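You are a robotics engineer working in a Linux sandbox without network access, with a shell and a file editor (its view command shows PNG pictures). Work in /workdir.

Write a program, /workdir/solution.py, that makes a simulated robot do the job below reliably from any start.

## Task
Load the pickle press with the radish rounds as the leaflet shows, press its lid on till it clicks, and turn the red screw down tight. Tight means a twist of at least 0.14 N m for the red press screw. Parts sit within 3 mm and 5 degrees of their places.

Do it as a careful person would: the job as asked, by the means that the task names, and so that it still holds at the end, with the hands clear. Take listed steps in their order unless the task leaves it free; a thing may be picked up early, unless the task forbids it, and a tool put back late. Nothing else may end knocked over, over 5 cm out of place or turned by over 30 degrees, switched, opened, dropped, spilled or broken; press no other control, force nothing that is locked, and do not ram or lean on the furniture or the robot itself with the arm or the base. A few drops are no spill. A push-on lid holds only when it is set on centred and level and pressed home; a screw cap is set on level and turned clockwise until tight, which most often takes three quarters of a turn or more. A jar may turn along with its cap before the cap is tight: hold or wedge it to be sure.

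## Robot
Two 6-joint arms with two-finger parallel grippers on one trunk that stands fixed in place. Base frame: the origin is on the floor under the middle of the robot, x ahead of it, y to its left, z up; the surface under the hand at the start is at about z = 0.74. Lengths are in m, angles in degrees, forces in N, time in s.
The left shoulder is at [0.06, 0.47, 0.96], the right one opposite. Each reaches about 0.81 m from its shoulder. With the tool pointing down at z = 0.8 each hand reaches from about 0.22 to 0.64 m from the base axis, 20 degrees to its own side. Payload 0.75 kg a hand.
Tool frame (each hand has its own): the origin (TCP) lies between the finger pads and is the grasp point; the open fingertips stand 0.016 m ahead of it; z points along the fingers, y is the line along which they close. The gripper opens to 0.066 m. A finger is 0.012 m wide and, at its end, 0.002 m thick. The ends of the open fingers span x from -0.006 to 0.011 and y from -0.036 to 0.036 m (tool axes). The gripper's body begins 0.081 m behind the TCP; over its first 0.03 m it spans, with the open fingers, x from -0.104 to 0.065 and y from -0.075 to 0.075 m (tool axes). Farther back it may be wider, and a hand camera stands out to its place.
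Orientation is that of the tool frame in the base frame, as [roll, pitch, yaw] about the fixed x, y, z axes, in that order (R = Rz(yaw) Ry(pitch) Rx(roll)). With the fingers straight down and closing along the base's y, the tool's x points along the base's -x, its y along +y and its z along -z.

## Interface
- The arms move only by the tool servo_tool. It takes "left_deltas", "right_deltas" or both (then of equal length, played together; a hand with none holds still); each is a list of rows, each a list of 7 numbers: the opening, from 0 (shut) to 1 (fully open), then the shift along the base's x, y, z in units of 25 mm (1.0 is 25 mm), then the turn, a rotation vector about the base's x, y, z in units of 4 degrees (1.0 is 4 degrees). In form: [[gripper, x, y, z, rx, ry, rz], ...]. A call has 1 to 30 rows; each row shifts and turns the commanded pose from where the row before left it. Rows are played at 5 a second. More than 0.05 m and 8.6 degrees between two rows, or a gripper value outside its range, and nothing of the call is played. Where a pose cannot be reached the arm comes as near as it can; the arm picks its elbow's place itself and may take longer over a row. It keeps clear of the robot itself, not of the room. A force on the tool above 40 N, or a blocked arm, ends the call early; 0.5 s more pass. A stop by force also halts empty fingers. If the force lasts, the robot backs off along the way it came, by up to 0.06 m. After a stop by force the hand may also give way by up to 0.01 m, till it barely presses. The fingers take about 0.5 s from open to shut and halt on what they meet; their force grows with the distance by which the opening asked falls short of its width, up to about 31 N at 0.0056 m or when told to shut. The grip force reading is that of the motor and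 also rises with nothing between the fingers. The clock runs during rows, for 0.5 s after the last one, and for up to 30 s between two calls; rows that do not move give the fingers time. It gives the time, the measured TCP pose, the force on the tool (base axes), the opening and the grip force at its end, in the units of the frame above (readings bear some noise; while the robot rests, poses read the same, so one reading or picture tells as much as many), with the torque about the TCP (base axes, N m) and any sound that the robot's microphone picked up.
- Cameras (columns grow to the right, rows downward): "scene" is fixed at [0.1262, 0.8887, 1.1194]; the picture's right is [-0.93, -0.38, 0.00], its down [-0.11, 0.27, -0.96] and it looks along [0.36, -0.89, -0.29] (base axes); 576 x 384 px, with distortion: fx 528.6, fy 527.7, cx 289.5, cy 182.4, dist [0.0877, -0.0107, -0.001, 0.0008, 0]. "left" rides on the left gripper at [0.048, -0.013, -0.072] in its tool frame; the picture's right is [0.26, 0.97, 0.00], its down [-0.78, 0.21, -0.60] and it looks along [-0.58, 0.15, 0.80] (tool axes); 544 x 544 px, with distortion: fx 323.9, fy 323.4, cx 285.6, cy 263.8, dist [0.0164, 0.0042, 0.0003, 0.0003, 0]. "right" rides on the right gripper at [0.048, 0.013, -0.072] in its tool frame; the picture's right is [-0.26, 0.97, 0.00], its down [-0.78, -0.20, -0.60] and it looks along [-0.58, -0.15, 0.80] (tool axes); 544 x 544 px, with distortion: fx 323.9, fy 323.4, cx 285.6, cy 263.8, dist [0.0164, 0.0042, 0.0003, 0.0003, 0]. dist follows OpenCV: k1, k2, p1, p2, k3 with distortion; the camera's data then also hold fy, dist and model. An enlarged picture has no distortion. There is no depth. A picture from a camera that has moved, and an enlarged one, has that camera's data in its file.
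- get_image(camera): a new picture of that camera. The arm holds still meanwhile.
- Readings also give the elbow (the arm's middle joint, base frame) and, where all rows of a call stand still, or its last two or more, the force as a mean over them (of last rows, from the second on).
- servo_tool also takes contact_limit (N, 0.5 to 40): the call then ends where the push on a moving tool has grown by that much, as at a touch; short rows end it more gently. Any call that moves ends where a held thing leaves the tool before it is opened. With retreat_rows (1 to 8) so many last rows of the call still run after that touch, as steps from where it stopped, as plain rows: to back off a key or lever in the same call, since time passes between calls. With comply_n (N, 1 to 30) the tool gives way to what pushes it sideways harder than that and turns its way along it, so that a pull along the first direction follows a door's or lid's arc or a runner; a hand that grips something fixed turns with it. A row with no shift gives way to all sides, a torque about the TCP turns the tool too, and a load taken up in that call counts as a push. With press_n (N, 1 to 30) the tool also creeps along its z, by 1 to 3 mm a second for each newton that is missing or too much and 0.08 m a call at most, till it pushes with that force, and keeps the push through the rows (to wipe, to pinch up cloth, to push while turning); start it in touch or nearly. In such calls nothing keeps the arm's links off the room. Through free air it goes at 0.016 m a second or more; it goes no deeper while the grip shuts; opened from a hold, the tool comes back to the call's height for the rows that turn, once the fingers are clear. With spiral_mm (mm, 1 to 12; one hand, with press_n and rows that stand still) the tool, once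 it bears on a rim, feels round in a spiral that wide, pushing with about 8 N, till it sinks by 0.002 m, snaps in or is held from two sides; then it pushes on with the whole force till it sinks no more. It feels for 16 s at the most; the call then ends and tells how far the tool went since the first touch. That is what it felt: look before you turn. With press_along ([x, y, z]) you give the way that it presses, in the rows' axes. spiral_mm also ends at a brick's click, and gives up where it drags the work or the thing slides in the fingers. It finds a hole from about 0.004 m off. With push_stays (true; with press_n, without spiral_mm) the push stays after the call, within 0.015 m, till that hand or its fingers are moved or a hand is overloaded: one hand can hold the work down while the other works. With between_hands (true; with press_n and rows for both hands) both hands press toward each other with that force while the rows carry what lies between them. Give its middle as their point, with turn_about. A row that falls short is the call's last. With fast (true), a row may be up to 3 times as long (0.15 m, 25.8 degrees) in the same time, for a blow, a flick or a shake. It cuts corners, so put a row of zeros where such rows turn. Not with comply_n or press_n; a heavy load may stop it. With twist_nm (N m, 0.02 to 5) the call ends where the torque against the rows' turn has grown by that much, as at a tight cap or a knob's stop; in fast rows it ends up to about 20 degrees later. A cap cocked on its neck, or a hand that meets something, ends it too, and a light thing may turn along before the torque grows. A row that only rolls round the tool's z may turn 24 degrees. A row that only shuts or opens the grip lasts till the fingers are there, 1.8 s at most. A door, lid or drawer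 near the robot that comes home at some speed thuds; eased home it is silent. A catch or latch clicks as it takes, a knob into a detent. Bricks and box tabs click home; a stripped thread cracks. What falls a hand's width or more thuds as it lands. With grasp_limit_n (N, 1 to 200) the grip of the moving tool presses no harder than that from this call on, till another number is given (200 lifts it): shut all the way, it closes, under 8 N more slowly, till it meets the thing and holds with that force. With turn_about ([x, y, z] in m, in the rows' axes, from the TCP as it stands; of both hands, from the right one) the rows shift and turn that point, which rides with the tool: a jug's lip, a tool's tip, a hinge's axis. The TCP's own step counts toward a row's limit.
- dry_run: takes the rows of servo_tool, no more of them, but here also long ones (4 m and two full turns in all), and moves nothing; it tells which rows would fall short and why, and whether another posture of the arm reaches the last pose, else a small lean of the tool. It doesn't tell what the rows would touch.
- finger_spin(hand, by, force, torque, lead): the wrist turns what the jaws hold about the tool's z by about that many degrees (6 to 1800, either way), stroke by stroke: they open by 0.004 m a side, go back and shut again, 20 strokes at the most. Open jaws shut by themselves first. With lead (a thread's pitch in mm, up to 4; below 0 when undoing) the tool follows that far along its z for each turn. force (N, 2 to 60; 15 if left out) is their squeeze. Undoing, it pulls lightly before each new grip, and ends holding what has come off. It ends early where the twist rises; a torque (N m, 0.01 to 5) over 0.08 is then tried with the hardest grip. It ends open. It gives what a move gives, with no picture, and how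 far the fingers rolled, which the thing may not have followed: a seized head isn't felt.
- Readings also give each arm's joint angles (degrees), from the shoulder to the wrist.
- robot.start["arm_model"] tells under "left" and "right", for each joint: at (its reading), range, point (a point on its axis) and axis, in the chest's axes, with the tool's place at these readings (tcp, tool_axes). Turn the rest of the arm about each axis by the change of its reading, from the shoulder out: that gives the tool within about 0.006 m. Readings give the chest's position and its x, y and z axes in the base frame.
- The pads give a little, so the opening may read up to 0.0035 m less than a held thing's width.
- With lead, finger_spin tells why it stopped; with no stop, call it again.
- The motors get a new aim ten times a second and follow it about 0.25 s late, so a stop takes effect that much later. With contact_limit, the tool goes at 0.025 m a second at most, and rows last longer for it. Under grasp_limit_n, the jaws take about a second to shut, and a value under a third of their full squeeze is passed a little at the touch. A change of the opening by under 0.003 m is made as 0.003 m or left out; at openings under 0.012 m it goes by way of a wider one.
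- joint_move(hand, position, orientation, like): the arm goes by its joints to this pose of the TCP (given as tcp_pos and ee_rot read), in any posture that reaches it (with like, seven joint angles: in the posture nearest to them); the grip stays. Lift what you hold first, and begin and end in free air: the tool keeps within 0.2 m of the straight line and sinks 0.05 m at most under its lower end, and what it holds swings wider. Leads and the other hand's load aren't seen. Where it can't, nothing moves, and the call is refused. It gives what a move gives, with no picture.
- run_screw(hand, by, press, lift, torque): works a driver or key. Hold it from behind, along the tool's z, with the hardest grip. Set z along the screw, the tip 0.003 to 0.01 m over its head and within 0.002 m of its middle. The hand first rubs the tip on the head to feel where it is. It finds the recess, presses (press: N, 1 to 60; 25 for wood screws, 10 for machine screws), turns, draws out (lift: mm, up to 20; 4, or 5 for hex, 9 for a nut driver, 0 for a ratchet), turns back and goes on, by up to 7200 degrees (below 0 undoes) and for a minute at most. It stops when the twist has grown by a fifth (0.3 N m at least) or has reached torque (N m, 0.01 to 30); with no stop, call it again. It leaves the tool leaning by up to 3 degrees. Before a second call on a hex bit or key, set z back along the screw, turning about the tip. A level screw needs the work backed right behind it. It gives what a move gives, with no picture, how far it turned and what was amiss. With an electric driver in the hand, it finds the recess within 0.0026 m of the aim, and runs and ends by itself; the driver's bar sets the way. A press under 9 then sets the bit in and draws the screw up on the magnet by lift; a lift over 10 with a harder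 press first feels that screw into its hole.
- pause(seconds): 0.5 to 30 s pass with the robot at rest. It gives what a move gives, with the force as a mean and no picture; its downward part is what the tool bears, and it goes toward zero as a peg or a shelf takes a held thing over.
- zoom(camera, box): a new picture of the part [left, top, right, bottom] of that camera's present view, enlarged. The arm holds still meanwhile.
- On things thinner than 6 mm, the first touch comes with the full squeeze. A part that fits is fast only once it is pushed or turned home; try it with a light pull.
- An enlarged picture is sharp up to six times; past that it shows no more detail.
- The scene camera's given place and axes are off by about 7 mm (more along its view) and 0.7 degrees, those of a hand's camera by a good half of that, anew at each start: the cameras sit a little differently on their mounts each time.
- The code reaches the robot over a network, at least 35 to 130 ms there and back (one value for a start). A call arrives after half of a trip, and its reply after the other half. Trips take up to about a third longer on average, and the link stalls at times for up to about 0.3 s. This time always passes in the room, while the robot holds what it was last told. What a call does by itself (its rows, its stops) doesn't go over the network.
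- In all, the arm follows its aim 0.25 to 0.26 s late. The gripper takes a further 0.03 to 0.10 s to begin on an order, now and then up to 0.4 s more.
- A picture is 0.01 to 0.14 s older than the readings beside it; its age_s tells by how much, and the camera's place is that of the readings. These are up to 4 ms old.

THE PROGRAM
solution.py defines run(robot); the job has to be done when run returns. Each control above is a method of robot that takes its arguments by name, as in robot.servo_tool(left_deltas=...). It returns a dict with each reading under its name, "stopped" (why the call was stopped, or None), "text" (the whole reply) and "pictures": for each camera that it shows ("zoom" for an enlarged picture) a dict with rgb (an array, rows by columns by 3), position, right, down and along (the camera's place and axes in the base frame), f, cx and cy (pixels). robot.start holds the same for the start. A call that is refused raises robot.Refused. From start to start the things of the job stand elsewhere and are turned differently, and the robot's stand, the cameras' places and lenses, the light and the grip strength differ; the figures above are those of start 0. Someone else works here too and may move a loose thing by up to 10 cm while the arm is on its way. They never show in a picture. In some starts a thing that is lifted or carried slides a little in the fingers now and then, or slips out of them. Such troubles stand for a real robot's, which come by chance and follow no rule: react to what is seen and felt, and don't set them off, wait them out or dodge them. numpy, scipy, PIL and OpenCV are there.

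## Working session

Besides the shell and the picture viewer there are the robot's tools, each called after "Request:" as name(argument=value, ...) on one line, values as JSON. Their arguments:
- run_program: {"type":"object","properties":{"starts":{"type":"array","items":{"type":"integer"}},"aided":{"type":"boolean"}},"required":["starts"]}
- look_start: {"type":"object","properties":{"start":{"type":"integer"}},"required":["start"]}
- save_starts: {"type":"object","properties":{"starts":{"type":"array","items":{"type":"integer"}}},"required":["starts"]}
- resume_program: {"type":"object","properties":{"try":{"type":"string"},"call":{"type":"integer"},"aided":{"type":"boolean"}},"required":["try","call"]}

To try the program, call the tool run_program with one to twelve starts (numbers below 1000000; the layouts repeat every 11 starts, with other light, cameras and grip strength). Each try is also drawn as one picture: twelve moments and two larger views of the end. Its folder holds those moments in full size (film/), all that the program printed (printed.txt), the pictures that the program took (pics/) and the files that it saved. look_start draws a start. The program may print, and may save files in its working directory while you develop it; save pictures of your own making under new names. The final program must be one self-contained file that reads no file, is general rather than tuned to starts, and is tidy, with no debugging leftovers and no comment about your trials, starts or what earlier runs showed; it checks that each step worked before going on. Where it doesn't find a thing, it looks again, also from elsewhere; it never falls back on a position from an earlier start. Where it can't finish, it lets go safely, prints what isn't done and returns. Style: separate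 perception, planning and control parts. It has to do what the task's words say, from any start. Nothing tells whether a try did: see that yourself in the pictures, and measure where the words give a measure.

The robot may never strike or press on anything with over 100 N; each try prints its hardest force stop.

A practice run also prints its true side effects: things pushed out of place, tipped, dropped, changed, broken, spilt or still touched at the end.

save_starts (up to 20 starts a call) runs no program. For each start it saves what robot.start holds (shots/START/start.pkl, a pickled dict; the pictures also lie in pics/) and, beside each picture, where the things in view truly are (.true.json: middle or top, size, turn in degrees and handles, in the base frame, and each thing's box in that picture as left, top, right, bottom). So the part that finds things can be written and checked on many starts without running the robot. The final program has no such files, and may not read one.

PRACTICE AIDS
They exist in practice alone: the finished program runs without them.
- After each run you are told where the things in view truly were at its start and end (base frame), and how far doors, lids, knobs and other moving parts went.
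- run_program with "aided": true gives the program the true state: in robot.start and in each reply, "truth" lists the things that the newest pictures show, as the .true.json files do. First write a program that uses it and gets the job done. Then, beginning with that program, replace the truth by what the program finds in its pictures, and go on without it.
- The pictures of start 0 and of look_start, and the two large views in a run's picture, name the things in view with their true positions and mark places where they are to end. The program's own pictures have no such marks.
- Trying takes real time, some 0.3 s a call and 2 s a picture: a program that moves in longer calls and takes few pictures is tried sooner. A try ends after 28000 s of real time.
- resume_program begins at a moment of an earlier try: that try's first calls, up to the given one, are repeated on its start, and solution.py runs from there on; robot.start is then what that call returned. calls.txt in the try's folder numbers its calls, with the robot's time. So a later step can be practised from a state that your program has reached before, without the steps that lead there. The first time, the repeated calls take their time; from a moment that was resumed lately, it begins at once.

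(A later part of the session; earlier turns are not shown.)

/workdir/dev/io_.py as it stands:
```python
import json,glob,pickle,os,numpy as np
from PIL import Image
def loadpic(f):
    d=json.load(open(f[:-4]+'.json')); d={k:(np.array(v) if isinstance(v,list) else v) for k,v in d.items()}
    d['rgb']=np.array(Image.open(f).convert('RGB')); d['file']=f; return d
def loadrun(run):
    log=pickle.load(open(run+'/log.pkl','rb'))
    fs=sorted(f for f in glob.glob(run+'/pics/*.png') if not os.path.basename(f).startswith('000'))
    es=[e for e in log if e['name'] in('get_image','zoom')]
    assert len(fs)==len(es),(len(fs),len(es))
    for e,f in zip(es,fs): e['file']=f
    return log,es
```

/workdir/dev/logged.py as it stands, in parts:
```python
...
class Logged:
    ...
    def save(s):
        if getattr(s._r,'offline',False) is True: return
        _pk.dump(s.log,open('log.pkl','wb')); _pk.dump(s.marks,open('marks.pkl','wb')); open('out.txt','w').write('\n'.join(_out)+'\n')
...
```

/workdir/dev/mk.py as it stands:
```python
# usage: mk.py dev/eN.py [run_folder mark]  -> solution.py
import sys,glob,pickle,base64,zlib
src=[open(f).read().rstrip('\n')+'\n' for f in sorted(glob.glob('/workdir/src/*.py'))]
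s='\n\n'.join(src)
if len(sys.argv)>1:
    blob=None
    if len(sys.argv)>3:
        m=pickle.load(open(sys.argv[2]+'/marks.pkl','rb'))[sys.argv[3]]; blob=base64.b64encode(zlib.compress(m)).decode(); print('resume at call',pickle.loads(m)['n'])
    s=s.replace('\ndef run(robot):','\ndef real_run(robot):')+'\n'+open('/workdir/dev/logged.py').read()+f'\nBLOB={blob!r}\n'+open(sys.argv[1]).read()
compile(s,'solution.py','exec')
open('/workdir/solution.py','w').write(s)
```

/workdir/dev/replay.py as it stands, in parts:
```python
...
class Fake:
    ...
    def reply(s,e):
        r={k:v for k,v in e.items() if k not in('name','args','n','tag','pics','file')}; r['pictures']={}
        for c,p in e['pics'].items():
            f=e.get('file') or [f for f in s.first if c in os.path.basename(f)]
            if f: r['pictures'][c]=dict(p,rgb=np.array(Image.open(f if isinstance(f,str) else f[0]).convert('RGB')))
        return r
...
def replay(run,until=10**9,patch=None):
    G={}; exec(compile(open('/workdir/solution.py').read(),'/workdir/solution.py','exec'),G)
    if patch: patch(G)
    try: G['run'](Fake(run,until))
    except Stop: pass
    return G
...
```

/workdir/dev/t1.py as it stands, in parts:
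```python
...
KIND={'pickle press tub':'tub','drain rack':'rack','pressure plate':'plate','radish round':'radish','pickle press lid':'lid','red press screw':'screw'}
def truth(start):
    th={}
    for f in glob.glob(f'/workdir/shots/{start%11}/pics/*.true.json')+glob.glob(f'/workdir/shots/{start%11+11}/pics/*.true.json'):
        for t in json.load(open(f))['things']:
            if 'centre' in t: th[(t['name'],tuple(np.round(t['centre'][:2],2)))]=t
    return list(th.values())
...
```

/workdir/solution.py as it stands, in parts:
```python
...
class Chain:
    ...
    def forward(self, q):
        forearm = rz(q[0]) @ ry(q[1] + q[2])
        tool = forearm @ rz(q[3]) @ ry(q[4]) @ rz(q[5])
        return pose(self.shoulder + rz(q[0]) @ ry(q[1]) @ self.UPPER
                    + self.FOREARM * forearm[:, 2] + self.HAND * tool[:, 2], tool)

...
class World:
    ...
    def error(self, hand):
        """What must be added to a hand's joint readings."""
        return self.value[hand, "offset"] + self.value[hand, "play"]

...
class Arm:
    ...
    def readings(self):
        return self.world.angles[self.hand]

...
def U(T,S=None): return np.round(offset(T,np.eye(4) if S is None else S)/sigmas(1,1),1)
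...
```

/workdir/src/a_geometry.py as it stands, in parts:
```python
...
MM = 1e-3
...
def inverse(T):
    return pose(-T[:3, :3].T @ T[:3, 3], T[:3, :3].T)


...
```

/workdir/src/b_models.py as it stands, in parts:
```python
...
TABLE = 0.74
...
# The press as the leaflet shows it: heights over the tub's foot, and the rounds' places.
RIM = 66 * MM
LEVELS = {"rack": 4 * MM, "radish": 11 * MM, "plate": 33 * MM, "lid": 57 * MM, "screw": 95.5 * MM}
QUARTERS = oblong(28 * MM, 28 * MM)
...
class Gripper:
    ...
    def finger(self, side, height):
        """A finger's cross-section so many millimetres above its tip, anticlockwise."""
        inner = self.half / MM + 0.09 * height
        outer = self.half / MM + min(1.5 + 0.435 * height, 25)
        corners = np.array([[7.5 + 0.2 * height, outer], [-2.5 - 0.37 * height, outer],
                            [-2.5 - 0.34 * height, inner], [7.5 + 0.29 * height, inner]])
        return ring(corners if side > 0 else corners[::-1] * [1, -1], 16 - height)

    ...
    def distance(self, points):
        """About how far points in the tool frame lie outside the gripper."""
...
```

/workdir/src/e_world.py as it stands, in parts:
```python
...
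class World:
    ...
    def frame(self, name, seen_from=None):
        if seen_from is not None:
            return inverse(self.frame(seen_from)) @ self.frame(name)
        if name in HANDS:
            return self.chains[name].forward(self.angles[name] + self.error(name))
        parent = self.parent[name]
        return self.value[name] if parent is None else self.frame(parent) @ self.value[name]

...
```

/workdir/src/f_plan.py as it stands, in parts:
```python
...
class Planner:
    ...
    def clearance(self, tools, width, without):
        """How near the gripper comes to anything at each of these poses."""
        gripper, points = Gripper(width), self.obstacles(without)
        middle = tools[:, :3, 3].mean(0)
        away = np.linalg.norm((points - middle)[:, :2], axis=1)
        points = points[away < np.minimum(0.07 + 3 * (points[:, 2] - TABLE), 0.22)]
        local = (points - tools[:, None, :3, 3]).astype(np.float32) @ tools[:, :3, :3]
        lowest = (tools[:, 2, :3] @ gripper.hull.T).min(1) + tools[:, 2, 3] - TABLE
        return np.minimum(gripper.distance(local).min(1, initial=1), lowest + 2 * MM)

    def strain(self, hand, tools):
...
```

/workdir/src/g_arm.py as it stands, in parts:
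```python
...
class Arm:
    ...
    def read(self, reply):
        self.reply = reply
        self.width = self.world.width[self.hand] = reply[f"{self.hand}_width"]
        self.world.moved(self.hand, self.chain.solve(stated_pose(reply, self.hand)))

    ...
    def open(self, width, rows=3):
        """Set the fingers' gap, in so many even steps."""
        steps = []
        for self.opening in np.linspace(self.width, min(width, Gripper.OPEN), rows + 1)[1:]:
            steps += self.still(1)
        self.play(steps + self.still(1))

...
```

View /workdir/tmp/m.png

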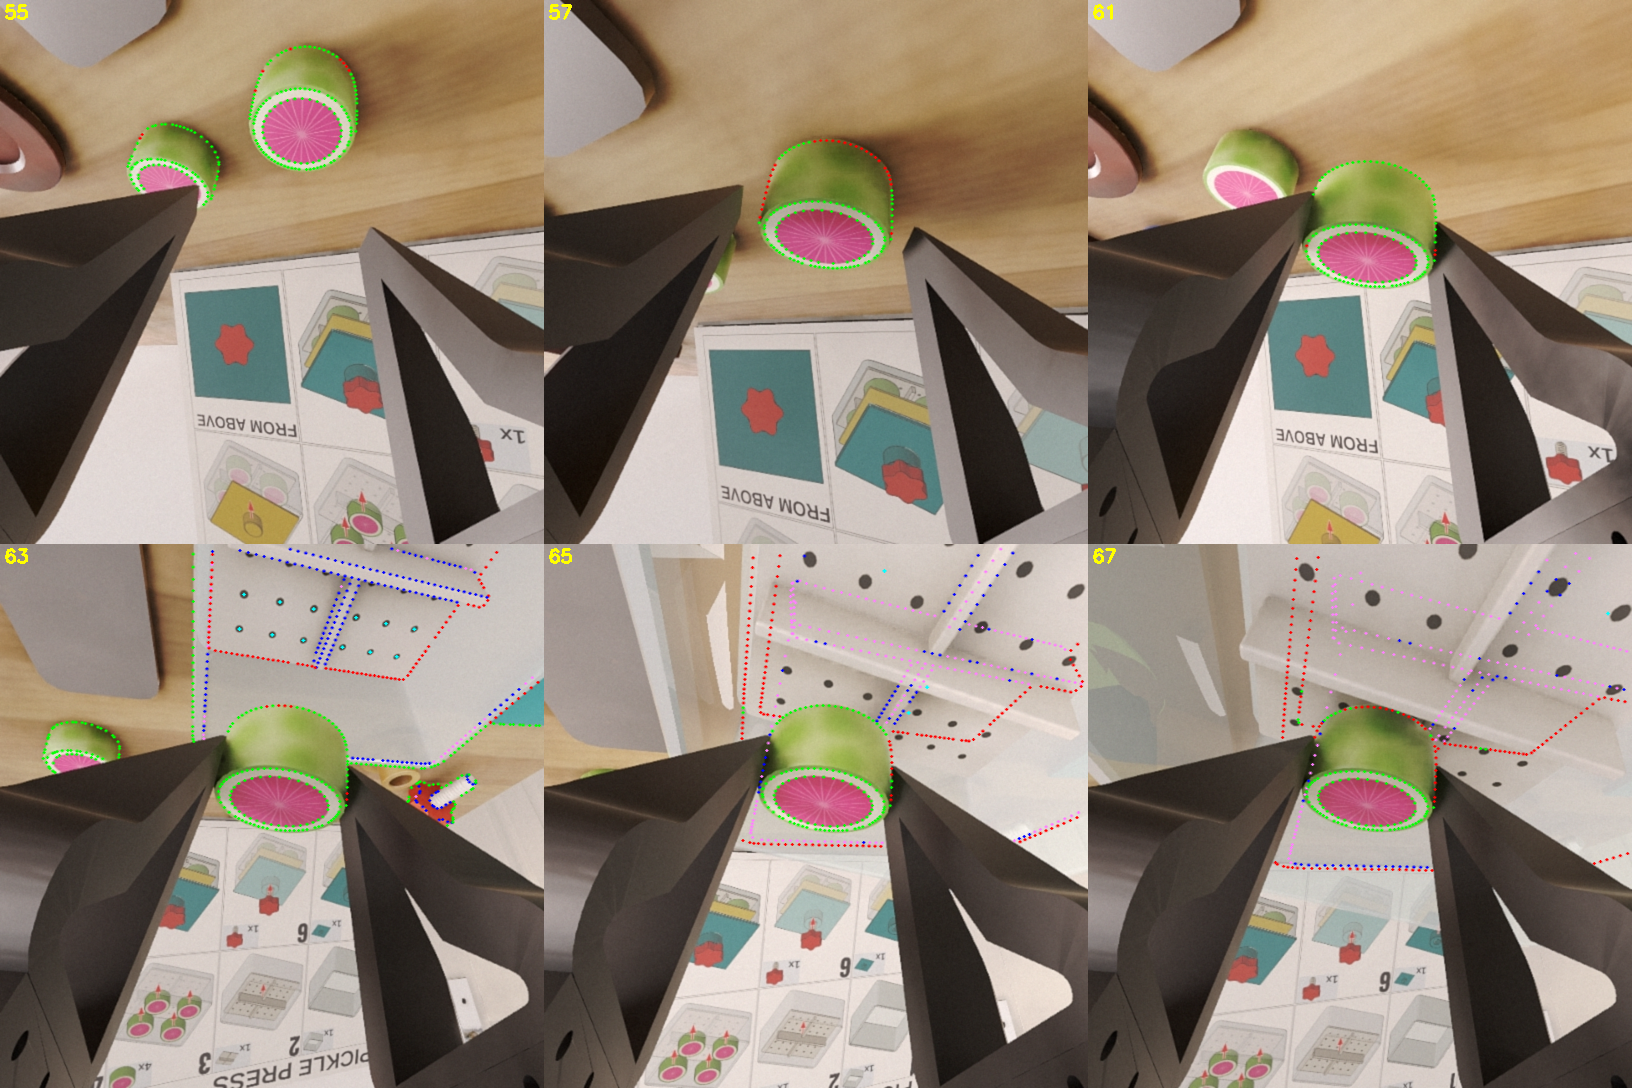

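View /workdir/runs/012_start0/film.png

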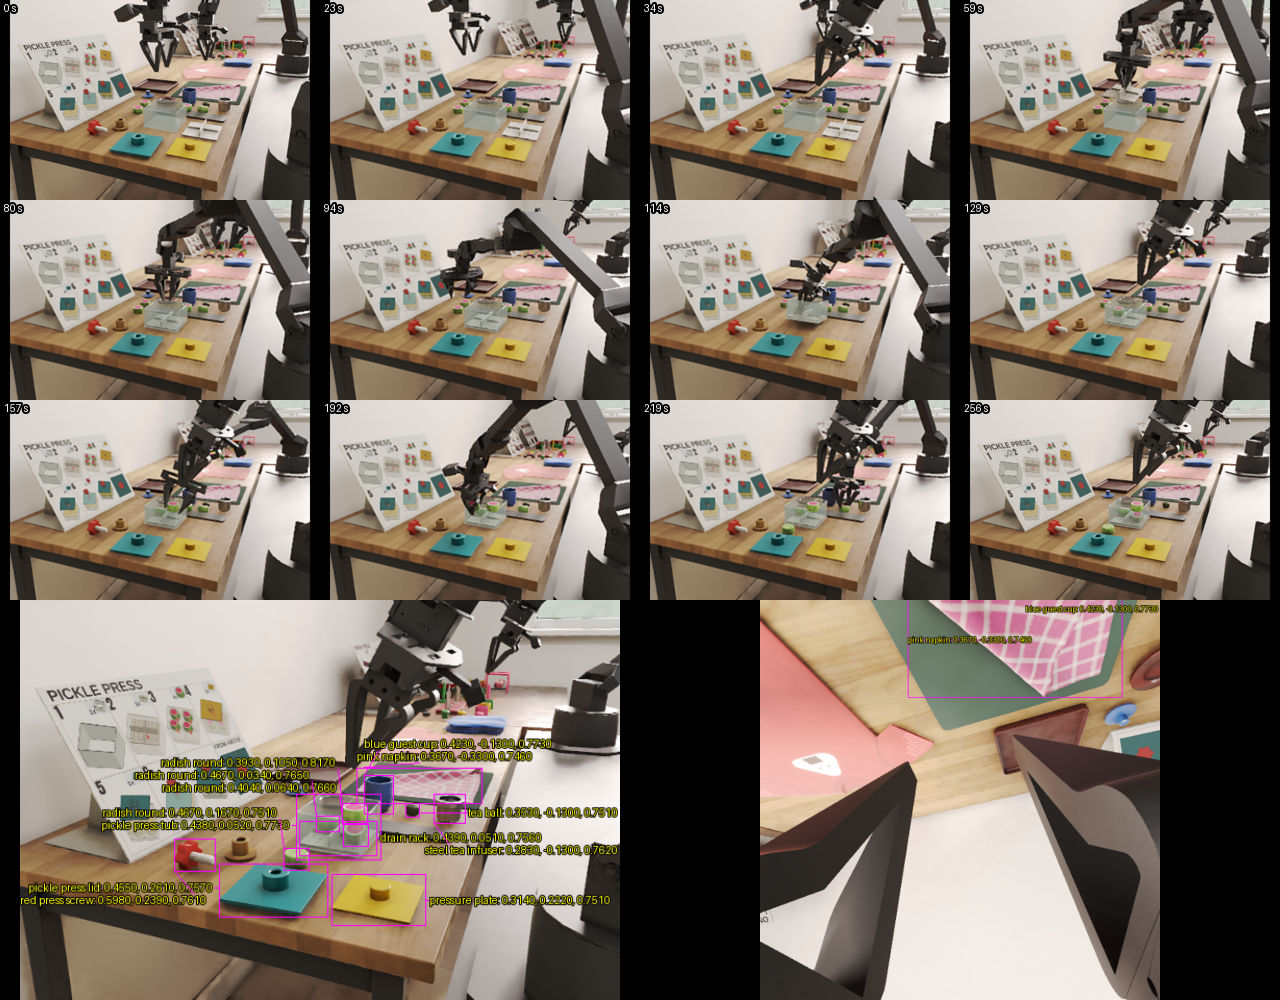

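```bash
cd /workdir && export OMP_NUM_THREADS=1 && cat dev/lib.py && ls runs/012_start0/film && sed -n 55,72p runs/012_start0/calls.txt | cut -c1-150 && cat > tmp/a.py <<'E'
import sys; sys.path.insert(0,'dev')
from replay import *
for n in (63,65,67):
    G=replay('runs/012_start0',n)
    import gc
    w=[o for o in gc.get_objects() if type(o) is G['World']][-1]
    T=w.frame('left','tub'); print(n,G['U'](T)); print(T[:3,:3])
    g=G['Gripper'](w.width['left'])
    print('radish',G['U'](w.frame('radish 2','tub')))
    for s in (1,-1):
        for h in (0,20,40): print(s,h,np.round(G['carry'](T,g.finger(s,h)*1e-3)*1e3).tolist())
    e=[e for e in G['_R'][0].log if e['n']==n-1][0]; print(e['left_force'])
E
python3 tmp/a.py
```

```text
import sys,pickle,json,time,glob,os
sys.path.insert(0,'/workdir/dev')
from PIL import Image
from io_ import loadpic
for f_ in sorted(glob.glob('/workdir/src/*.py')): exec(compile(open(f_).read(),f_,'exec'))
np.set_printoptions(precision=2,suppress=True,linewidth=200)
def toolT(st,h): return pose(st[h+'_tcp_pos'],Rotation.from_euler('xyz',st[h+'_ee_rot'],degrees=True).as_matrix())
def loadlog(run):
    log=pickle.load(open(run+'/log.pkl','rb'))
    fs=sorted(f for f in glob.glob(run+'/pics/*.png') if not os.path.basename(f).startswith('000'))
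    es=[e for e in log if e['name'] in('get_image','zoom')]
    for e,f in zip(es,fs): e['file']=f
    return log
def chains_of(st): return {h:Chain(st['arm_model'][h],st['chest position']) for h in HANDS}
00_0s.png
01_23s.png
02_34s.png
03_59s.png
04_80s.png
05_94s.png
06_114s.png
07_129s.png
08_157s.png
09_192s.png
10_219s.png
11_256s.png
55 93.9 s get_image
56 97.0 s servo_tool
57 97.1 s get_image
58 98.1 s servo_tool
59 100.5 s servo_tool
60 103.0 s servo_tool
61 103.1 s get_image
62 106.9 s servo_tool
63 107.0 s get_image
64 110.0 s servo_tool
65 110.0 s get_image
66 113.8 s servo_tool
67 113.9 s get_image
68 116.7 s servo_tool
69 116.8 s get_image
70 120.3 s servo_tool
71 120.4 s get_image
72 128.9 s servo_tool
replay ends at 12 servo_toolTraceback (most recent call last):
  File "/workdir/tmp/a.py", line 6, in <module>
    w=[o for o in gc.get_objects() if type(o) is G['World']][-1]
      ~~~~~~~~~~~~~~~~~~~~~~~~~~~~~~~~~~~~~~~~~~~~~~~~~~~~~~^^^^
IndexError: list index out of range
```

```bash
cd /workdir && export OMP_NUM_THREADS=1 && sed -i 's/job=make(cls,st\[.job.\]); job.robot=s; job.world=w/job=s.job=make(cls,st["job"]); job.robot=s; job.world=w/' dev/logged.py && python3 dev/mk.py dev/e7.py runs/011_start0 'rack done' && cat > tmp/a.py <<'E'
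import sys; sys.path.insert(0,'dev')
from replay import *
for n in (63,65,67):
    G=replay('runs/012_start0',n)
    w=G['_R'][0].job.world
    T=w.frame('left','tub'); print(n,G['U'](T)); print(T[:3,:3])
    g=G['Gripper'](w.width['left'])
    print('radish',G['U'](w.frame('radish 2','tub')))
    for s in (1,-1):
        for h in (0,20,40): print(s,h,np.round(G['carry'](T,g.finger(s,h)*1e-3)*1e3).tolist())
    e=[e for e in G['_R'][0].log if e['n']==n-1][0]; print(e['left_force'])
E
python3 tmp/a.py; python3 -c "
from PIL import Image
im=Image.open('runs/012_start0/film/06_114s.png'); print(im.size); w,h=im.size; im.crop((int(w*.3),int(h*.2),int(w*.8),int(h*.75))).resize((1000,int(1000*h*.55/(w*.5))),Image.LANCZOS).save('tmp/m.png')"
```

```text
resume at call 52
replay ends at 12 servo_tool
63 [ 22.7 -32.4 106.8   2.  154.1  15.7]
[[-0.91 -0.02  0.42]
 [ 0.07  0.98  0.19]
 [-0.42  0.2  -0.89]]
radish [ 27.4 -28.   83.7  10.8  -3.6  38. ]
1 0 [[22.0, -9.0, 94.0], [31.0, -10.0, 98.0], [31.0, -11.0, 97.0], [22.0, -10.0, 93.0]]
1 20 [[10.0, -4.0, 111.0], [29.0, -5.0, 120.0], [29.0, -13.0, 118.0], [9.0, -12.0, 109.0]]
1 40 [[-2.0, 1.0, 129.0], [27.0, -1.0, 143.0], [27.0, -16.0, 139.0], [-5.0, -13.0, 125.0]]
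-1 0 [[23.0, -48.0, 86.0], [32.0, -48.0, 90.0], [32.0, -50.0, 90.0], [23.0, -49.0, 85.0]]
-1 20 [[9.0, -53.0, 101.0], [30.0, -54.0, 110.0], [30.0, -62.0, 109.0], [11.0, -61.0, 100.0]]
-1 40 [[-4.0, -58.0, 116.0], [27.0, -60.0, 130.0], [29.0, -75.0, 128.0], [-1.0, -73.0, 114.0]]
[10.7, -15.7, -2.5]
replay ends at 14 servo_tool
65 [ 22.9 -35.9  66.9  -0.4 153.2  15.6]
[[-0.9  -0.05  0.44]
 [ 0.04  0.98  0.19]
 [-0.44  0.19 -0.88]]
radish [ 27.9 -31.5  43.9  10.3  -4.4  39.7]
1 0 [[22.0, -12.0, 53.0], [31.0, -13.0, 58.0], [31.0, -14.0, 58.0], [22.0, -14.0, 53.0]]
1 20 [[9.0, -8.0, 71.0], [29.0, -8.0, 80.0], [29.0, -17.0, 78.0], [8.0, -16.0, 69.0]]
1 40 [[-3.0, -3.0, 88.0], [26.0, -4.0, 103.0], [26.0, -19.0, 99.0], [-6.0, -18.0, 84.0]]
-1 0 [[24.0, -51.0, 46.0], [33.0, -52.0, 50.0], [33.0, -53.0, 50.0], [24.0, -53.0, 46.0]]
-1 20 [[10.0, -57.0, 61.0], [31.0, -57.0, 71.0], [31.0, -66.0, 69.0], [12.0, -65.0, 60.0]]
-1 40 [[-4.0, -62.0, 75.0], [28.0, -63.0, 91.0], [30.0, -78.0, 88.0], [0.0, -77.0, 74.0]]
[1.0, -1.2, 3.6]
replay ends at 16 servo_tool
67 [ 29.5 -33.   52.2  -1.8 152.9  15.2]
[[-0.9  -0.07  0.44]
 [ 0.02  0.98  0.19]
 [-0.44  0.18 -0.88]]
radish [ 34.4 -28.4  29.2  10.6  -3.1  40.4]
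1 0 [[28.0, -10.0, 39.0], [37.0, -10.0, 43.0], [37.0, -11.0, 43.0], [29.0, -11.0, 38.0]]
1 20 [[15.0, -5.0, 56.0], [35.0, -5.0, 65.0], [35.0, -14.0, 64.0], [14.0, -13.0, 54.0]]
1 40 [[3.0, -0.0, 73.0], [32.0, -1.0, 88.0], [32.0, -16.0, 85.0], [0.0, -15.0, 69.0]]
-1 0 [[31.0, -48.0, 31.0], [40.0, -49.0, 36.0], [40.0, -50.0, 36.0], [31.0, -50.0, 31.0]]
-1 20 [[17.0, -54.0, 46.0], [37.0, -54.0, 56.0], [38.0, -63.0, 55.0], [19.0, -62.0, 45.0]]
-1 40 [[3.0, -59.0, 61.0], [35.0, -60.0, 76.0], [37.0, -75.0, 74.0], [8.0, -74.0, 59.0]]
[-6.3, 10.0, 14.6]
(640, 400)
```

View /workdir/tmp/m.png

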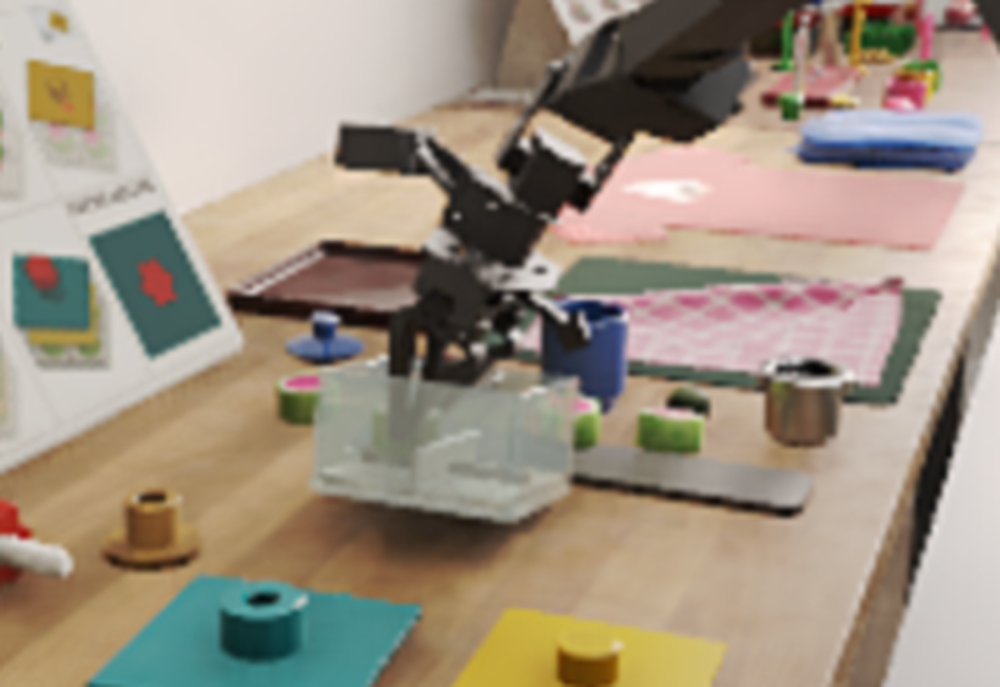

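```bash
cd /workdir && export OMP_NUM_THREADS=1 && cat dev/t3.py dev/t1.py
```

```text
# planner smoke test on truth
exec(open('/workdir/dev/t1.py').read().split("if __name__")[0])
st=loadlog('runs/006_start0')[0]
def world_of(L):
    w=World(chains_of(st)); k=0
    for h in HANDS: w.width[h]=.066; w.set(camera_of(h),pose([.048,0,-.072]),sigmas(1,1),h)
    seen=set()
    for t in truth(L):
        kind=KIND.get(t['name'])
        if not kind or any(np.linalg.norm(np.array(t['centre'])-c)<.015 for c in seen): continue
        seen.add(tuple(t['centre'])); n=kind
        if kind=='radish': n=RADISHES[k]; k+=1
        R=rz(t['yaw']*DEG)@(rx(np.pi/2) if kind=='screw' else np.eye(3))
        w.set(n,pose(t['centre'],R)@pose([0,0,-{'tub':33,'rack':12.5,'plate':11,'lid':17,'radish':11,'screw':-12.6}[kind]*MM]),sigmas(1,1))
    return w
for L in range(11):
    w=world_of(L); pl=Planner(w); tub=w.frame('tub'); line=f'{L}: '; t0=time.time()
    def d(t): return f'{t.cost:.1f}{t.hand[0]}{np.arccos(-t.grasp[2,2])/DEG:.0f}' if t.hand else '---'
    turn=yaw_of(w.frame('rack','tub')); g=tub@pose(LEVELS['rack']*UP,rz(turn-wrap(turn,np.pi/2)))
    line+='rack '+d(pl.transfer('rack',w.frame('rack'),g)); w.value['rack']=g
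    for n in RADISHES:
        line+=' | '+' '.join(d(pl.transfer(n,w.frame(n),tub@pose([*q,LEVELS['radish']]))) for q in QUARTERS)
    for n in RADISHES: w.forget(n)
    for n in ('plate','lid','screw'):
        g=tub@pose(LEVELS[n]*UP+(.036*UP if n=='screw' else 0)); line+=f' | {n} '+d(pl.transfer(n,w.frame(n),g)); w.value[n]=g
    print(line,'%.1fs'%(time.time()-t0))
exec(open('/workdir/dev/lib.py').read())
KIND={'pickle press tub':'tub','drain rack':'rack','pressure plate':'plate','radish round':'radish','pickle press lid':'lid','red press screw':'screw'}
def truth(start):
    th={}
    for f in glob.glob(f'/workdir/shots/{start%11}/pics/*.true.json')+glob.glob(f'/workdir/shots/{start%11+11}/pics/*.true.json'):
        for t in json.load(open(f))['things']:
            if 'centre' in t: th[(t['name'],tuple(np.round(t['centre'][:2],2)))]=t
    return list(th.values())
if __name__=='__main__':
  stats={}
  for s in [0]+list(range(100,110)):
    log=loadlog(f'runs/006_start{s}'); th=truth(s)
    for e in log:
        if e['tag']!='survey' or e['name']!='get_image': continue
        pic=Picture(loadpic(e['file'])); C=pic.stated
        for kind in MARKS:
            t0=time.time(); sp=spots(pic,C,kind,8); dt=time.time()-t0
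            tr=[np.array(t['centre']) for t in th if KIND.get(t['name'])==kind]
            for k,(xy,yaw,sc) in enumerate(sp):
                ok=min(np.linalg.norm(xy-t[:2]) for t in tr)<0.035
                stats.setdefault((kind,ok),[]).append((sc,k))
  for k,v in sorted(stats.items()):
    v=np.array(v); print(k,len(v),np.percentile(v[:,0],[0,10,25,50,75,90,99,100]),np.bincount(v[:,1].astype(int)))
  print(dt)
```

```bash
cd /workdir && export OMP_NUM_THREADS=1 && python3 - <<'E'
import re
s=open('src/f_plan.py').read()
s=s.replace('''        lowest = (tools[:, 2, :3] @ gripper.hull.T).min(1) + tools[:, 2, 3] - TABLE
        return np.minimum(gripper.distance(local).min(1, initial=1), lowest + 2 * MM)
''','''        over_tub = inverse(self.world.frame("tub")) @ tools
        hull = gripper.hull @ over_tub[:, :3, :3].transpose(0, 2, 1) + over_tub[:, None, :3, 3]
        walls = np.maximum(INSIDE - np.abs(hull[..., :2]).max(-1), hull[..., 2] - RIM).min(1)
        walls[np.abs(over_tub[:, :2, 3]).max(1) > INSIDE] = np.inf
        return np.min([gripper.distance(local).min(1, initial=1), walls,
                       hull[..., 2].min(1) + 2 * MM], 0)
''')
open('src/f_plan.py','w').write(s)
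s=open('src/b_models.py').read()
s=s.replace("RIM = 66 * MM\n","RIM, INSIDE = 66 * MM, 54 * MM\n")
open('src/b_models.py','w').write(s)
E
python3 dev/t3.py | cut -c1-260
```

```text
0: rack 0.0l0 | 7.1l20 6.9l20 8.3l10 7.9l20 | --- --- --- --- | 7.1l20 6.9l20 8.6l15 7.9l20 | --- --- --- --- | plate 0.0l0 | lid 0.0l0 | screw --- 3.3s
1: rack 0.0r0 | 7.4r20 7.1r20 8.0r20 8.3r0 | 7.2r20 6.9r20 7.8r20 8.3r0 | 7.1r20 6.9r20 7.8r20 8.3r0 | 7.1r20 6.9r20 7.8r20 8.3r0 | plate 0.4r15 | lid 0.9l20 | screw --- 6.1s
2: rack 0.0r5 | 7.2r20 7.1r20 8.0r10 8.3r0 | 7.1r20 7.0r20 8.0r10 8.3r0 | 7.0r20 6.9r20 8.0r20 8.3r0 | 7.0r20 6.9r20 8.0r20 8.8r10 | plate 0.2r10 | lid 0.9l20 | screw 3.4r50 5.1s
3: rack 0.0l0 | 7.0l20 7.1l20 8.6r10 7.7l20 | 7.0l20 7.1l20 8.6r10 7.7l20 | --- --- --- --- | 7.0l20 7.1l20 8.3l10 7.7l20 | plate 0.1l0 | lid 0.0l5 | screw --- 4.3s
4: rack 0.0r0 | 7.2r20 7.1r20 8.0r10 8.2r0 | 7.1r20 7.0r20 8.0r20 8.2r0 | 7.0r20 6.9r20 7.9r20 8.2r0 | 7.1r20 7.0r20 8.0r20 --- | plate 0.7r20 | lid 1.0l25 | screw 3.7r60 4.9s
5: rack 0.0r0 | 7.2r20 7.1r20 8.0r10 8.2r0 | 7.1r20 7.0r20 7.9r20 8.2r0 | 7.1r20 7.0r20 8.0r20 --- | 7.0r20 6.9r20 7.9r20 8.7r10 | plate 0.1r5 | lid 1.1l25 | screw --- 5.2s
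6: rack 0.0r0 | 7.3r20 7.2r20 8.0r10 8.2r0 | 7.0r20 7.0r20 7.9r20 8.2r0 | --- --- --- --- | 7.0r20 6.9r20 7.8r20 9.0r10 | plate 0.4r15 | lid 0.8l20 | screw --- 5.3s
7: rack 0.0r0 | 7.2r20 7.0r20 8.2r0 8.0r20 | 7.1r20 6.9r20 8.2r0 7.9r20 | 8.7r25 --- --- --- | 7.0r20 6.9r20 8.2r0 7.8r20 | plate 0.1r5 | lid --- | screw --- 5.1s
8: rack 0.0l5 | 7.0l20 7.2l20 8.3l10 7.7l20 | --- --- --- --- | 7.0l20 7.2l20 --- 7.7l20 | --- --- --- --- | plate 0.1l5 | lid 0.0l5 | screw 3.8l60 2.6s
9: rack 0.0l0 | 7.4l20 6.9l20 8.0l10 8.1l20 | 7.4l20 6.9l20 8.1l10 8.1l20 | 7.5l20 6.9l20 8.2l20 8.2l20 | --- --- --- --- | plate 0.1l5 | lid 0.0l0 | screw --- 5.9s
10: rack 0.0l0 | 7.1l20 6.9l20 8.1l10 7.9l20 | 7.1l20 6.9l20 8.1l10 7.9l20 | --- --- --- --- | --- --- --- --- | plate 0.0l5 | lid 0.0l0 | screw --- 3.5s
```

```bash
cd /workdir && export OMP_NUM_THREADS=1 && cat > tmp/a.py <<'E'
exec(open('/workdir/dev/t1.py').read().split("if __name__")[0])
for L in range(11):
    s=f'{L}: '; seen=[]
    for t in sorted(truth(L),key=lambda t:t['name']):
        k=KIND.get(t['name'])
        if not k or any(np.linalg.norm(np.array(t['centre'])-c)<.015 for c in seen): continue
        seen.append(np.array(t['centre'])); s+=f"{k[:3]}({t['centre'][0]*1e3:.0f},{t['centre'][1]*1e3:.0f}"+(f",{t['yaw']:.0f})" if k!='radish' else ')')+' '
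    print(s)
print([t for t in truth(0) if t['name'] in('drain rack','pickle press tub','red press screw')][:3])
E
python3 tmp/a.py; ls tmp | head -50
```

```text
0: rac(310,95,-88) lid(455,261,-86) tub(442,82,-90) pla(314,222,-88) rad(350,-68) rad(576,23) rad(408,-50) rad(580,-48) scr(598,239,84) 
1: rac(291,-38,-94) lid(450,113,-79) tub(446,-45,-94) pla(290,115,-91) rad(269,-178) rad(377,-164) rad(479,-181) rad(560,-192) scr(609,-101,30) 
2: rac(290,-53,-90) lid(458,105,-96) tub(454,-45,-84) pla(303,91,165) rad(288,-162) rad(358,-181) rad(426,-164) rad(606,-184) scr(611,-100,-22) 
3: rac(298,35,-81) lid(453,193,-90) tub(449,43,-88) pla(304,199,167) rad(273,-114) rad(367,-78) rad(529,-56) rad(608,203) scr(638,69,-177) 
4: rac(314,-51,-95) lid(593,125,176) tub(453,-55,-90) pla(401,82,-4) rad(281,-158) rad(350,-162) rad(465,-190) rad(613,-119) scr(622,-210,-108) 
5: rac(312,-57,-80) lid(442,88,-92) tub(453,-55,-90) pla(297,82,-99) rad(317,-179) rad(383,-182) rad(560,-90) rad(582,-160) scr(558,-29,-121) 
6: rac(290,-40,-90) lid(453,112,-87) tub(440,-47,-91) pla(313,108,-88) rad(300,-215) rad(354,-146) rad(614,-54) rad(606,-171) scr(423,-169,-101) 
7: rac(349,-101,11) lid(500,53,-89) tub(490,-100,-6) pla(370,44,-92) rad(352,-220) rad(421,-225) rad(676,-217) rad(558,-220) scr(645,-137,-4) 
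8: rac(295,44,-83) lid(445,214,-92) tub(461,49,-90) pla(313,212,-91) rad(288,-72) rad(462,-94) rad(631,167) rad(551,-90) scr(634,83,-145) 
9: rac(305,178,-85) lid(448,297,-94) tub(454,149,-90) pla(294,315,-96) rad(308,49) rad(382,-3) rad(626,146) rad(602,52) scr(506,34,161) 
10: rac(303,104,-92) lid(454,246,-85) tub(453,95,-90) pla(285,246,162) rad(287,-57) rad(361,-25) rad(614,81) rad(545,-36) scr(595,273,59) 
[{'name': 'pickle press tub', 'centre': [0.442, 0.082, 0.773], 'size': [0.116, 0.116, 0.066], 'yaw': -90.0, 'tilt': 0, 'foot_top_z': [0.74, 0.806], 'box': [-4, 56, 106, 194]}, {'name': 'drain rack', 'centre': [0.31, 0.095, 0.753], 'size': [0.106, 0.106, 0.025], 'yaw': -88.0, 'tilt': 0, 'foot_top_z': [0.74, 0.765], 'box': [-7, -29, 111, 63]}, {'name': 'red press screw', 'centre': [0.598, 0.239, 0.761], 'size': [0.048, 0.043, 0.056], 'yaw': 84.0, 'tilt': 90, 'foot_top_z': [0.74, 0.783], 'box': [164, 275, 202, 322]}]
a.py
c0.png
c1.png
c2.png
c3.png
c4.png
c5.png
cal1.pkl
cal2.pkl
crops0.pkl
crops100.pkl
crops101.pkl
crops102.pkl
crops103.pkl
crops104.pkl
crops105.pkl
crops106.pkl
crops107.pkl
crops108.pkl
crops109.pkl
m.png
m2.png
mont.py
o.txt
scene_a.png
scene_b.png
t2.pkl
```

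```bash
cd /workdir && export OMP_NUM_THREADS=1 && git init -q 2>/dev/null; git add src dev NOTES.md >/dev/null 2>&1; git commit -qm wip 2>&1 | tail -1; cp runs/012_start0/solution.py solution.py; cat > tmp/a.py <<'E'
import sys; sys.path.insert(0,'dev')
from replay import *
np.set_printoptions(precision=2,suppress=True,linewidth=200)
def patch(G):
    A=G['Arm']; f=A.follow; U=G['U']; D=G['DEG']
    def follow(s,path,free=True,**k):
        goal=path[-1]-s.world.error(s.hand); q0=s.readings.copy(); r=f(s,path,free,**k)
        print(G['_R'][0].n,s.hand[0],len(path),'go',(goal-q0)/D,'miss',(s.readings-goal)/D,U(s.chain.forward(s.readings),s.chain.forward(goal))[:3],s.ways.astype(int),'b',s.bands[:3]/D,'F',s.reply[s.hand+'_force'])
        return r
    A.follow=follow
    sh=A.shut
    def shut(s,f):
        T=s.pose; sh(s,f); print('   shut',U(s.pose,T))
    A.shut=shut
G=replay('runs/012_start0',patch=patch)
E
python3 tmp/a.py | cut -c1-230
```

```text
bash: line 91: git: command not found
54 l 11 go [  7.26   9.84  -1.14   0.5  -48.69   2.  ] miss [-0.26  0.28  0.    0.53  0.25 -0.27] [-2.1 -0.2 -3.7] [ 1  1  1  1 -1  1] b [0.27 0.72 0.52] F [1.3, -0.6, 2.7]
56 l 11 go [ 0.33  5.58 -2.78 -0.72 -1.78  0.36] miss [ 0.04 -0.13  0.67  0.12 -0.55  0.1 ] [-0.1  1.1 -2. ] [ 1  1  1 -1 -1  1] b [0.27 0.73 0.52] F [1.9, -3.3, 2.5]
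58 l 1 go [-0.02  0.46 -1.52 -0.23  1.58  0.07] miss [-0.01 -0.23  0.64  0.26 -0.22 -0.14] [-0.6  1.3 -1.2] [ 1  1 -1 -1  1  1] b [0.27 0.73 0.55] F [-13.1, 11.1, 2.7]
   shut [-0.5  0.7 -3.4  0.1  0.6 -0.1]
60 l 9 go [-0.   -3.49 -0.74  0.02  4.23 -0.04] miss [ 0.1  -0.28 -0.41 -0.13  0.2   0.1 ] [ 1.9 -0.5  5.8] [ 1 -1 -1 -1  1  1] b [0.27 0.71 0.52] F [11.1, -10.4, -5.0]
62 l 15 go [-14.81 -14.97  23.66  29.13  12.61 -62.15] miss [-0.14  0.05  0.15  0.19  0.26 -0.06] [-1.4  0.7 -1. ] [-1 -1  1  1  1 -1] b [0.26 0.71 0.5 ] F [10.7, -15.7, -2.5]
64 l 10 go [-0.07  4.64  0.44  1.19 -3.82 -4.57] miss [-0.38 -0.65 -0.05  0.52  0.11 -0.32] [-0.4 -3.5  7.6] [-1  1  1  1 -1 -1] b [0.23 0.74 0.51] F [1.0, -1.2, 3.6]
66 l 14 go [ 0.39  2.75  0.36 -0.02 -2.41 -1.13] miss [ 0.27 -1.19 -0.41  0.57  0.68 -0.28] [ 5.9 -0.1 14.9] [ 1  1  1  1 -1 -1] b [0.23 0.74 0.51] F [-6.3, 10.0, 14.6]
70 l 13 go [ 0.   -5.04 -2.13 -1.41  6.18  3.89] miss [ 0.4   0.18 -0.26  0.05  0.1  -0.14] [ 3.4  2.6 -0.4] [ 1 -1 -1 -1  1  1] b [0.2  0.76 0.49] F [1.9, -2.3, -3.6]
72 l 23 go [ 29.79 -98.09  88.75 -15.72 -13.78  35.64] miss [-0.03 -0.01  0.77 -0.22 -0.45  0.08] [-1.6 -0.3 -4.7] [ 1 -1  1 -1  1  1] b [0.2  0.76 0.46] F [4.0, -2.9, 3.1]
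73 r 27 go [  15.31  108.74 -105.5    12.32   -1.14  -28.74] miss [-0.02  0.71 -0.94  0.74  0.6  -0.4 ] [-1.2  1.6 -2.9] [ 1  1  1  1 -1 -1] b [0.2  0.74 0.52] F [-7.0, -6.5, 2.1]
75 r 11 go [ 0.04  4.46  0.29 -0.59 -4.83  0.67] miss [ 0.01 -0.12 -0.13  0.23  0.53 -0.21] [-1.1  0.1  1.5] [ 1  1  1 -1 -1  1] b [0.2  0.75 0.52] F [-5.2, -4.4, 2.4]
77 r 1 go [-0.03  0.49 -0.67 -0.01  0.03  0.27] miss [ 0.06 -0.11 -0.08  0.06 -0.25 -0.27] [0.7 1.6 2.2] [ 1  1 -1 -1 -1  1] b [0.2  0.76 0.51] F [-12.2, -10.2, 2.2]
   shut [ 0.6  1.1  1.7  0.2  0.  -0.1]
79 r 9 go [ 0.   -3.3  -1.15  0.    4.45 -0.  ] miss [ 0.05  0.12 -0.82 -0.06  0.6   0.13] [0.5 0.9 3.2] [ 1 -1 -1 -1  1  1] b [0.2  0.77 0.48] F [5.4, 3.3, -5.9]
81 r 14 go [ 19.64  -7.16   7.55   1.79  -4.05 -33.51] miss [-0.12  0.12 -0.14  0.93  0.31 -0.61] [-1.4  0.2 -0.8] [ 1  1 -1  1  1 -1] b [0.21 0.77 0.48] F [-11.3, -18.1, -0.5]
83 r 10 go [ 0.06  3.5   2.16 -0.54 -6.11 -0.69] miss [ 0.09 -1.34 -1.    1.07 -0.16 -0.69] [ 1.   8.8 22.9] [ 1  1  1  1 -1 -1] b [0.21 0.8  0.51] F [-0.4, -0.3, 11.9]
85 r 21 go [-0.06  3.7   0.67 -1.14 -1.87  0.59] miss [ 0.09 -2.07 -1.04  0.51  1.26 -0.65] [ 1.3  6.8 29.2] [0 0 0 0 0 0] b [0.21 0.8  0.51] F [-5.4, -9.7, 0.8]
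89 r 13 go [ 0.   -3.75 -4.3  -0.38  8.04  0.58] miss [-0.   -0.34  1.16  0.18 -0.88 -0.27] [-0.8 -0.7 -2.5] [ 0 -1 -1 -1  1  1] b [0.21 0.8  0.51] F [4.4, 6.0, -4.4]
91 r 29 go [ -34.4  -101.16   98.55  -17.37    6.47   65.24] miss [ 1.64  0.02  0.25 -1.08  0.27  2.24] [-1.5  2.1 -1.3] [-1 -1  1  1  1 -1] b [0.21 0.8  0.51] F [3.5, 3.5, 4.3]
92 l 27 go [ -30.91  106.68 -106.22  -15.05   15.     34.02] miss [ 0.22  0.29 -0.22 -0.39  0.06  0.06] [ 0.9  0.6 -1.8] [-1  1  1 -1 -1  1] b [0.22 0.74 0.46] F [-2.1, 2.5, 2.6]
94 l 11 go [-0.52  5.48 -1.65  0.43 -2.97 -0.17] miss [ 0.09  0.04  0.02 -0.21 -0.17 -0.14] [ 0.4 -0.2 -0.4] [-1  1  1  1 -1 -1] b [0.22 0.73 0.46] F [0.8, -1.3, 2.9]
   shut [-1.4  1.9 -1.8  0.4  0.2 -0.1]
97 l 9 go [ 0.   -2.62 -2.47  0.03  5.09 -0.12] miss [-0.1   0.69 -2.53 -0.15  1.36  0.1 ] [ 0.5 -3.6  6.4] [-1 -1 -1  1  1 -1] b [0.22 0.76 0.42] F [-5.8, 8.3, -2.8]
99 l 15 go [ 15.25 -31.09  54.53  -0.39 -28.57 -45.85] miss [ 0.05  0.14  0.17 -0.07 -0.22 -0.1 ] [-0.2  0.6 -2.1] [ 1 -1  1 -1 -1 -1] b [0.22 0.78 0.41] F [10.8, -8.3, -4.0]
101 l 10 go [ 0.02  4.31  1.84 -0.28 -6.33  0.66] miss [ 0.13 -0.06  0.11  0.49 -0.25 -0.08] [1.8 1.6 0.1] [0 0 0 0 0 0] b [0.22 0.78 0.41] F [1.4, -0.8, -0.4]
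103 l 11 go [-0.13  2.44  0.38 -0.76 -2.6   0.34] miss [ 0.14 -0.13 -0.02  0.17  0.13  0.14] [1.2 1.2 1.2] [-1  1  1 -1 -1  1] b [0.22 0.78 0.41] F [2.1, -0.1, 6.2]
107 l 13 go [ 0.   -6.08 -1.82  0.24  7.89 -0.33] miss [-0.05  0.19  0.45 -0.3  -0.1   0.12] [-2.8  0.8 -4.2] [-1 -1 -1  1  1 -1] b [0.22 0.78 0.41] F [-0.4, 2.4, -5.7]
109 l 21 go [ 15.65 -82.01  59.16  15.87  10.85  12.09] miss [ 0.1   0.25 -0.02 -0.41 -0.39  0.18] [ 0.9 -1.5 -0.5] [ 1 -1  1 -1  1  1] b [0.22 0.78 0.41] F [4.4, 0.1, 3.7]
110 r 21 go [ 26.4   77.95 -49.59  18.1  -13.36  50.04] miss [ 0.04  0.17  0.02 -1.12  1.58  2.42] [-1.9 -6.3 -2.5] [ 1  1  1  1 -1 -1] b [0.21 0.8  0.51] F [-4.3, -5.7, 2.0]
112 r 11 go [ -0.64   4.74   2.84   3.6  -10.12  -5.09] miss [-0.33 -0.31 -0.49  0.19  1.2   2.26] [ 1.8 -1.   4.2] [-1  1  1  1 -1 -1] b [0.21 0.83 0.51] F [1.5, 1.8, 3.2]
114 r 2 go [ 0.04  0.22  0.8   1.15 -1.62 -3.61] miss [-0.02 -0.24  0.39 -0.12  0.1   1.69] [-1.1 -2.   0.2] [-1  1  1  1 -1 -1] b [0.21 0.83 0.48] F [1.7, 3.4, 2.3]
   shut [-0.3 -1.7 -0.7 -0.3  0.3  0.3]
116 r 9 go [-0.   -4.71 -0.75 -0.74  5.43  0.96] miss [-0.33 -0.14 -0.19  0.31  0.63  0.49] [ 1.2 -1.5  1.9] [-1 -1 -1 -1  1  1] b [0.18 0.81 0.46] F [0.3, -0.1, -5.8]
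118 r 13 go [  3.08  23.06 -51.03  -1.72  24.27 -26.9 ] miss [-0.28  0.62 -1.59  0.17  1.56  0.61] [ 1.9 -1.3  1.6] [ 1  1 -1 -1  1 -1] b [0.2  0.78 0.43] F [-11.9, -16.4, -0.7]
120 r 11 go [ 0.24  2.38  5.01  0.21 -8.05 -1.59] miss [-0.22 -0.29  0.24  0.02 -0.2   0.47] [ 2.1 -1.1  1.9] [ 1  1  1  1 -1 -1] b [0.2  0.81 0.41] F [3.0, 3.0, 3.4]
122 r 12 go [ 0.23  2.27  0.24  0.11 -2.16 -0.76] miss [ 0.17 -0.43 -0.69  0.07  0.54  0.17] [-0.1  3.5  8.2] [ 1  1  1  1 -1 -1] b [0.2  0.81 0.41] F [-4.3, -5.2, 8.6]
126 r 13 go [-0.   -4.18 -3.51 -0.37  7.66  0.79] miss [-0.02  0.39 -1.1   0.46  0.7  -0.17] [-0.3  1.9  1.9] [ 1 -1 -1 -1  1  1] b [0.2  0.84 0.38] F [3.4, 3.1, -4.9]
128 r 26 go [ -30.   -101.68   98.84  -19.61   -8.21  -23.34] miss [-0.46  0.34 -0.1   0.87 -0.04 -0.46] [-0.   1.1 -1.1] [-1 -1  1  1  1 -1] b [0.17 0.86 0.39] F [2.3, 2.7, 2.7]
129 l 22 go [ -23.2    97.62 -100.84  -14.2    43.27   26.64] miss [ 0.06  0.   -0.18 -0.55  0.21 -0.41] [-1.  -0.9  1. ] [-1  1 -1 -1  1  1] b [0.22 0.78 0.41] F [-13.1, 15.0, -1.1]
131 l 22 go [ 22.96 -98.11 101.52  15.18 -43.3  -26.49] miss [ 0.49  0.7  -0.37 -0.05 -0.26  0.24] [2.8 0.5 0.3] [ 1 -1  1 -1  1  1] b [0.22 0.81 0.44] F [3.1, -3.3, 3.6]
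132 r 1 go [ 0.5  -0.32  0.13 -0.84  0.06  0.39] miss [-0.47  0.23  0.06  0.95  0.25 -0.39] [-1.5  0.5 -2.2] [ 1 -1  1 -1  1  1] b [0.17 0.86 0.39] F [4.4, -0.8, 0.8]
```

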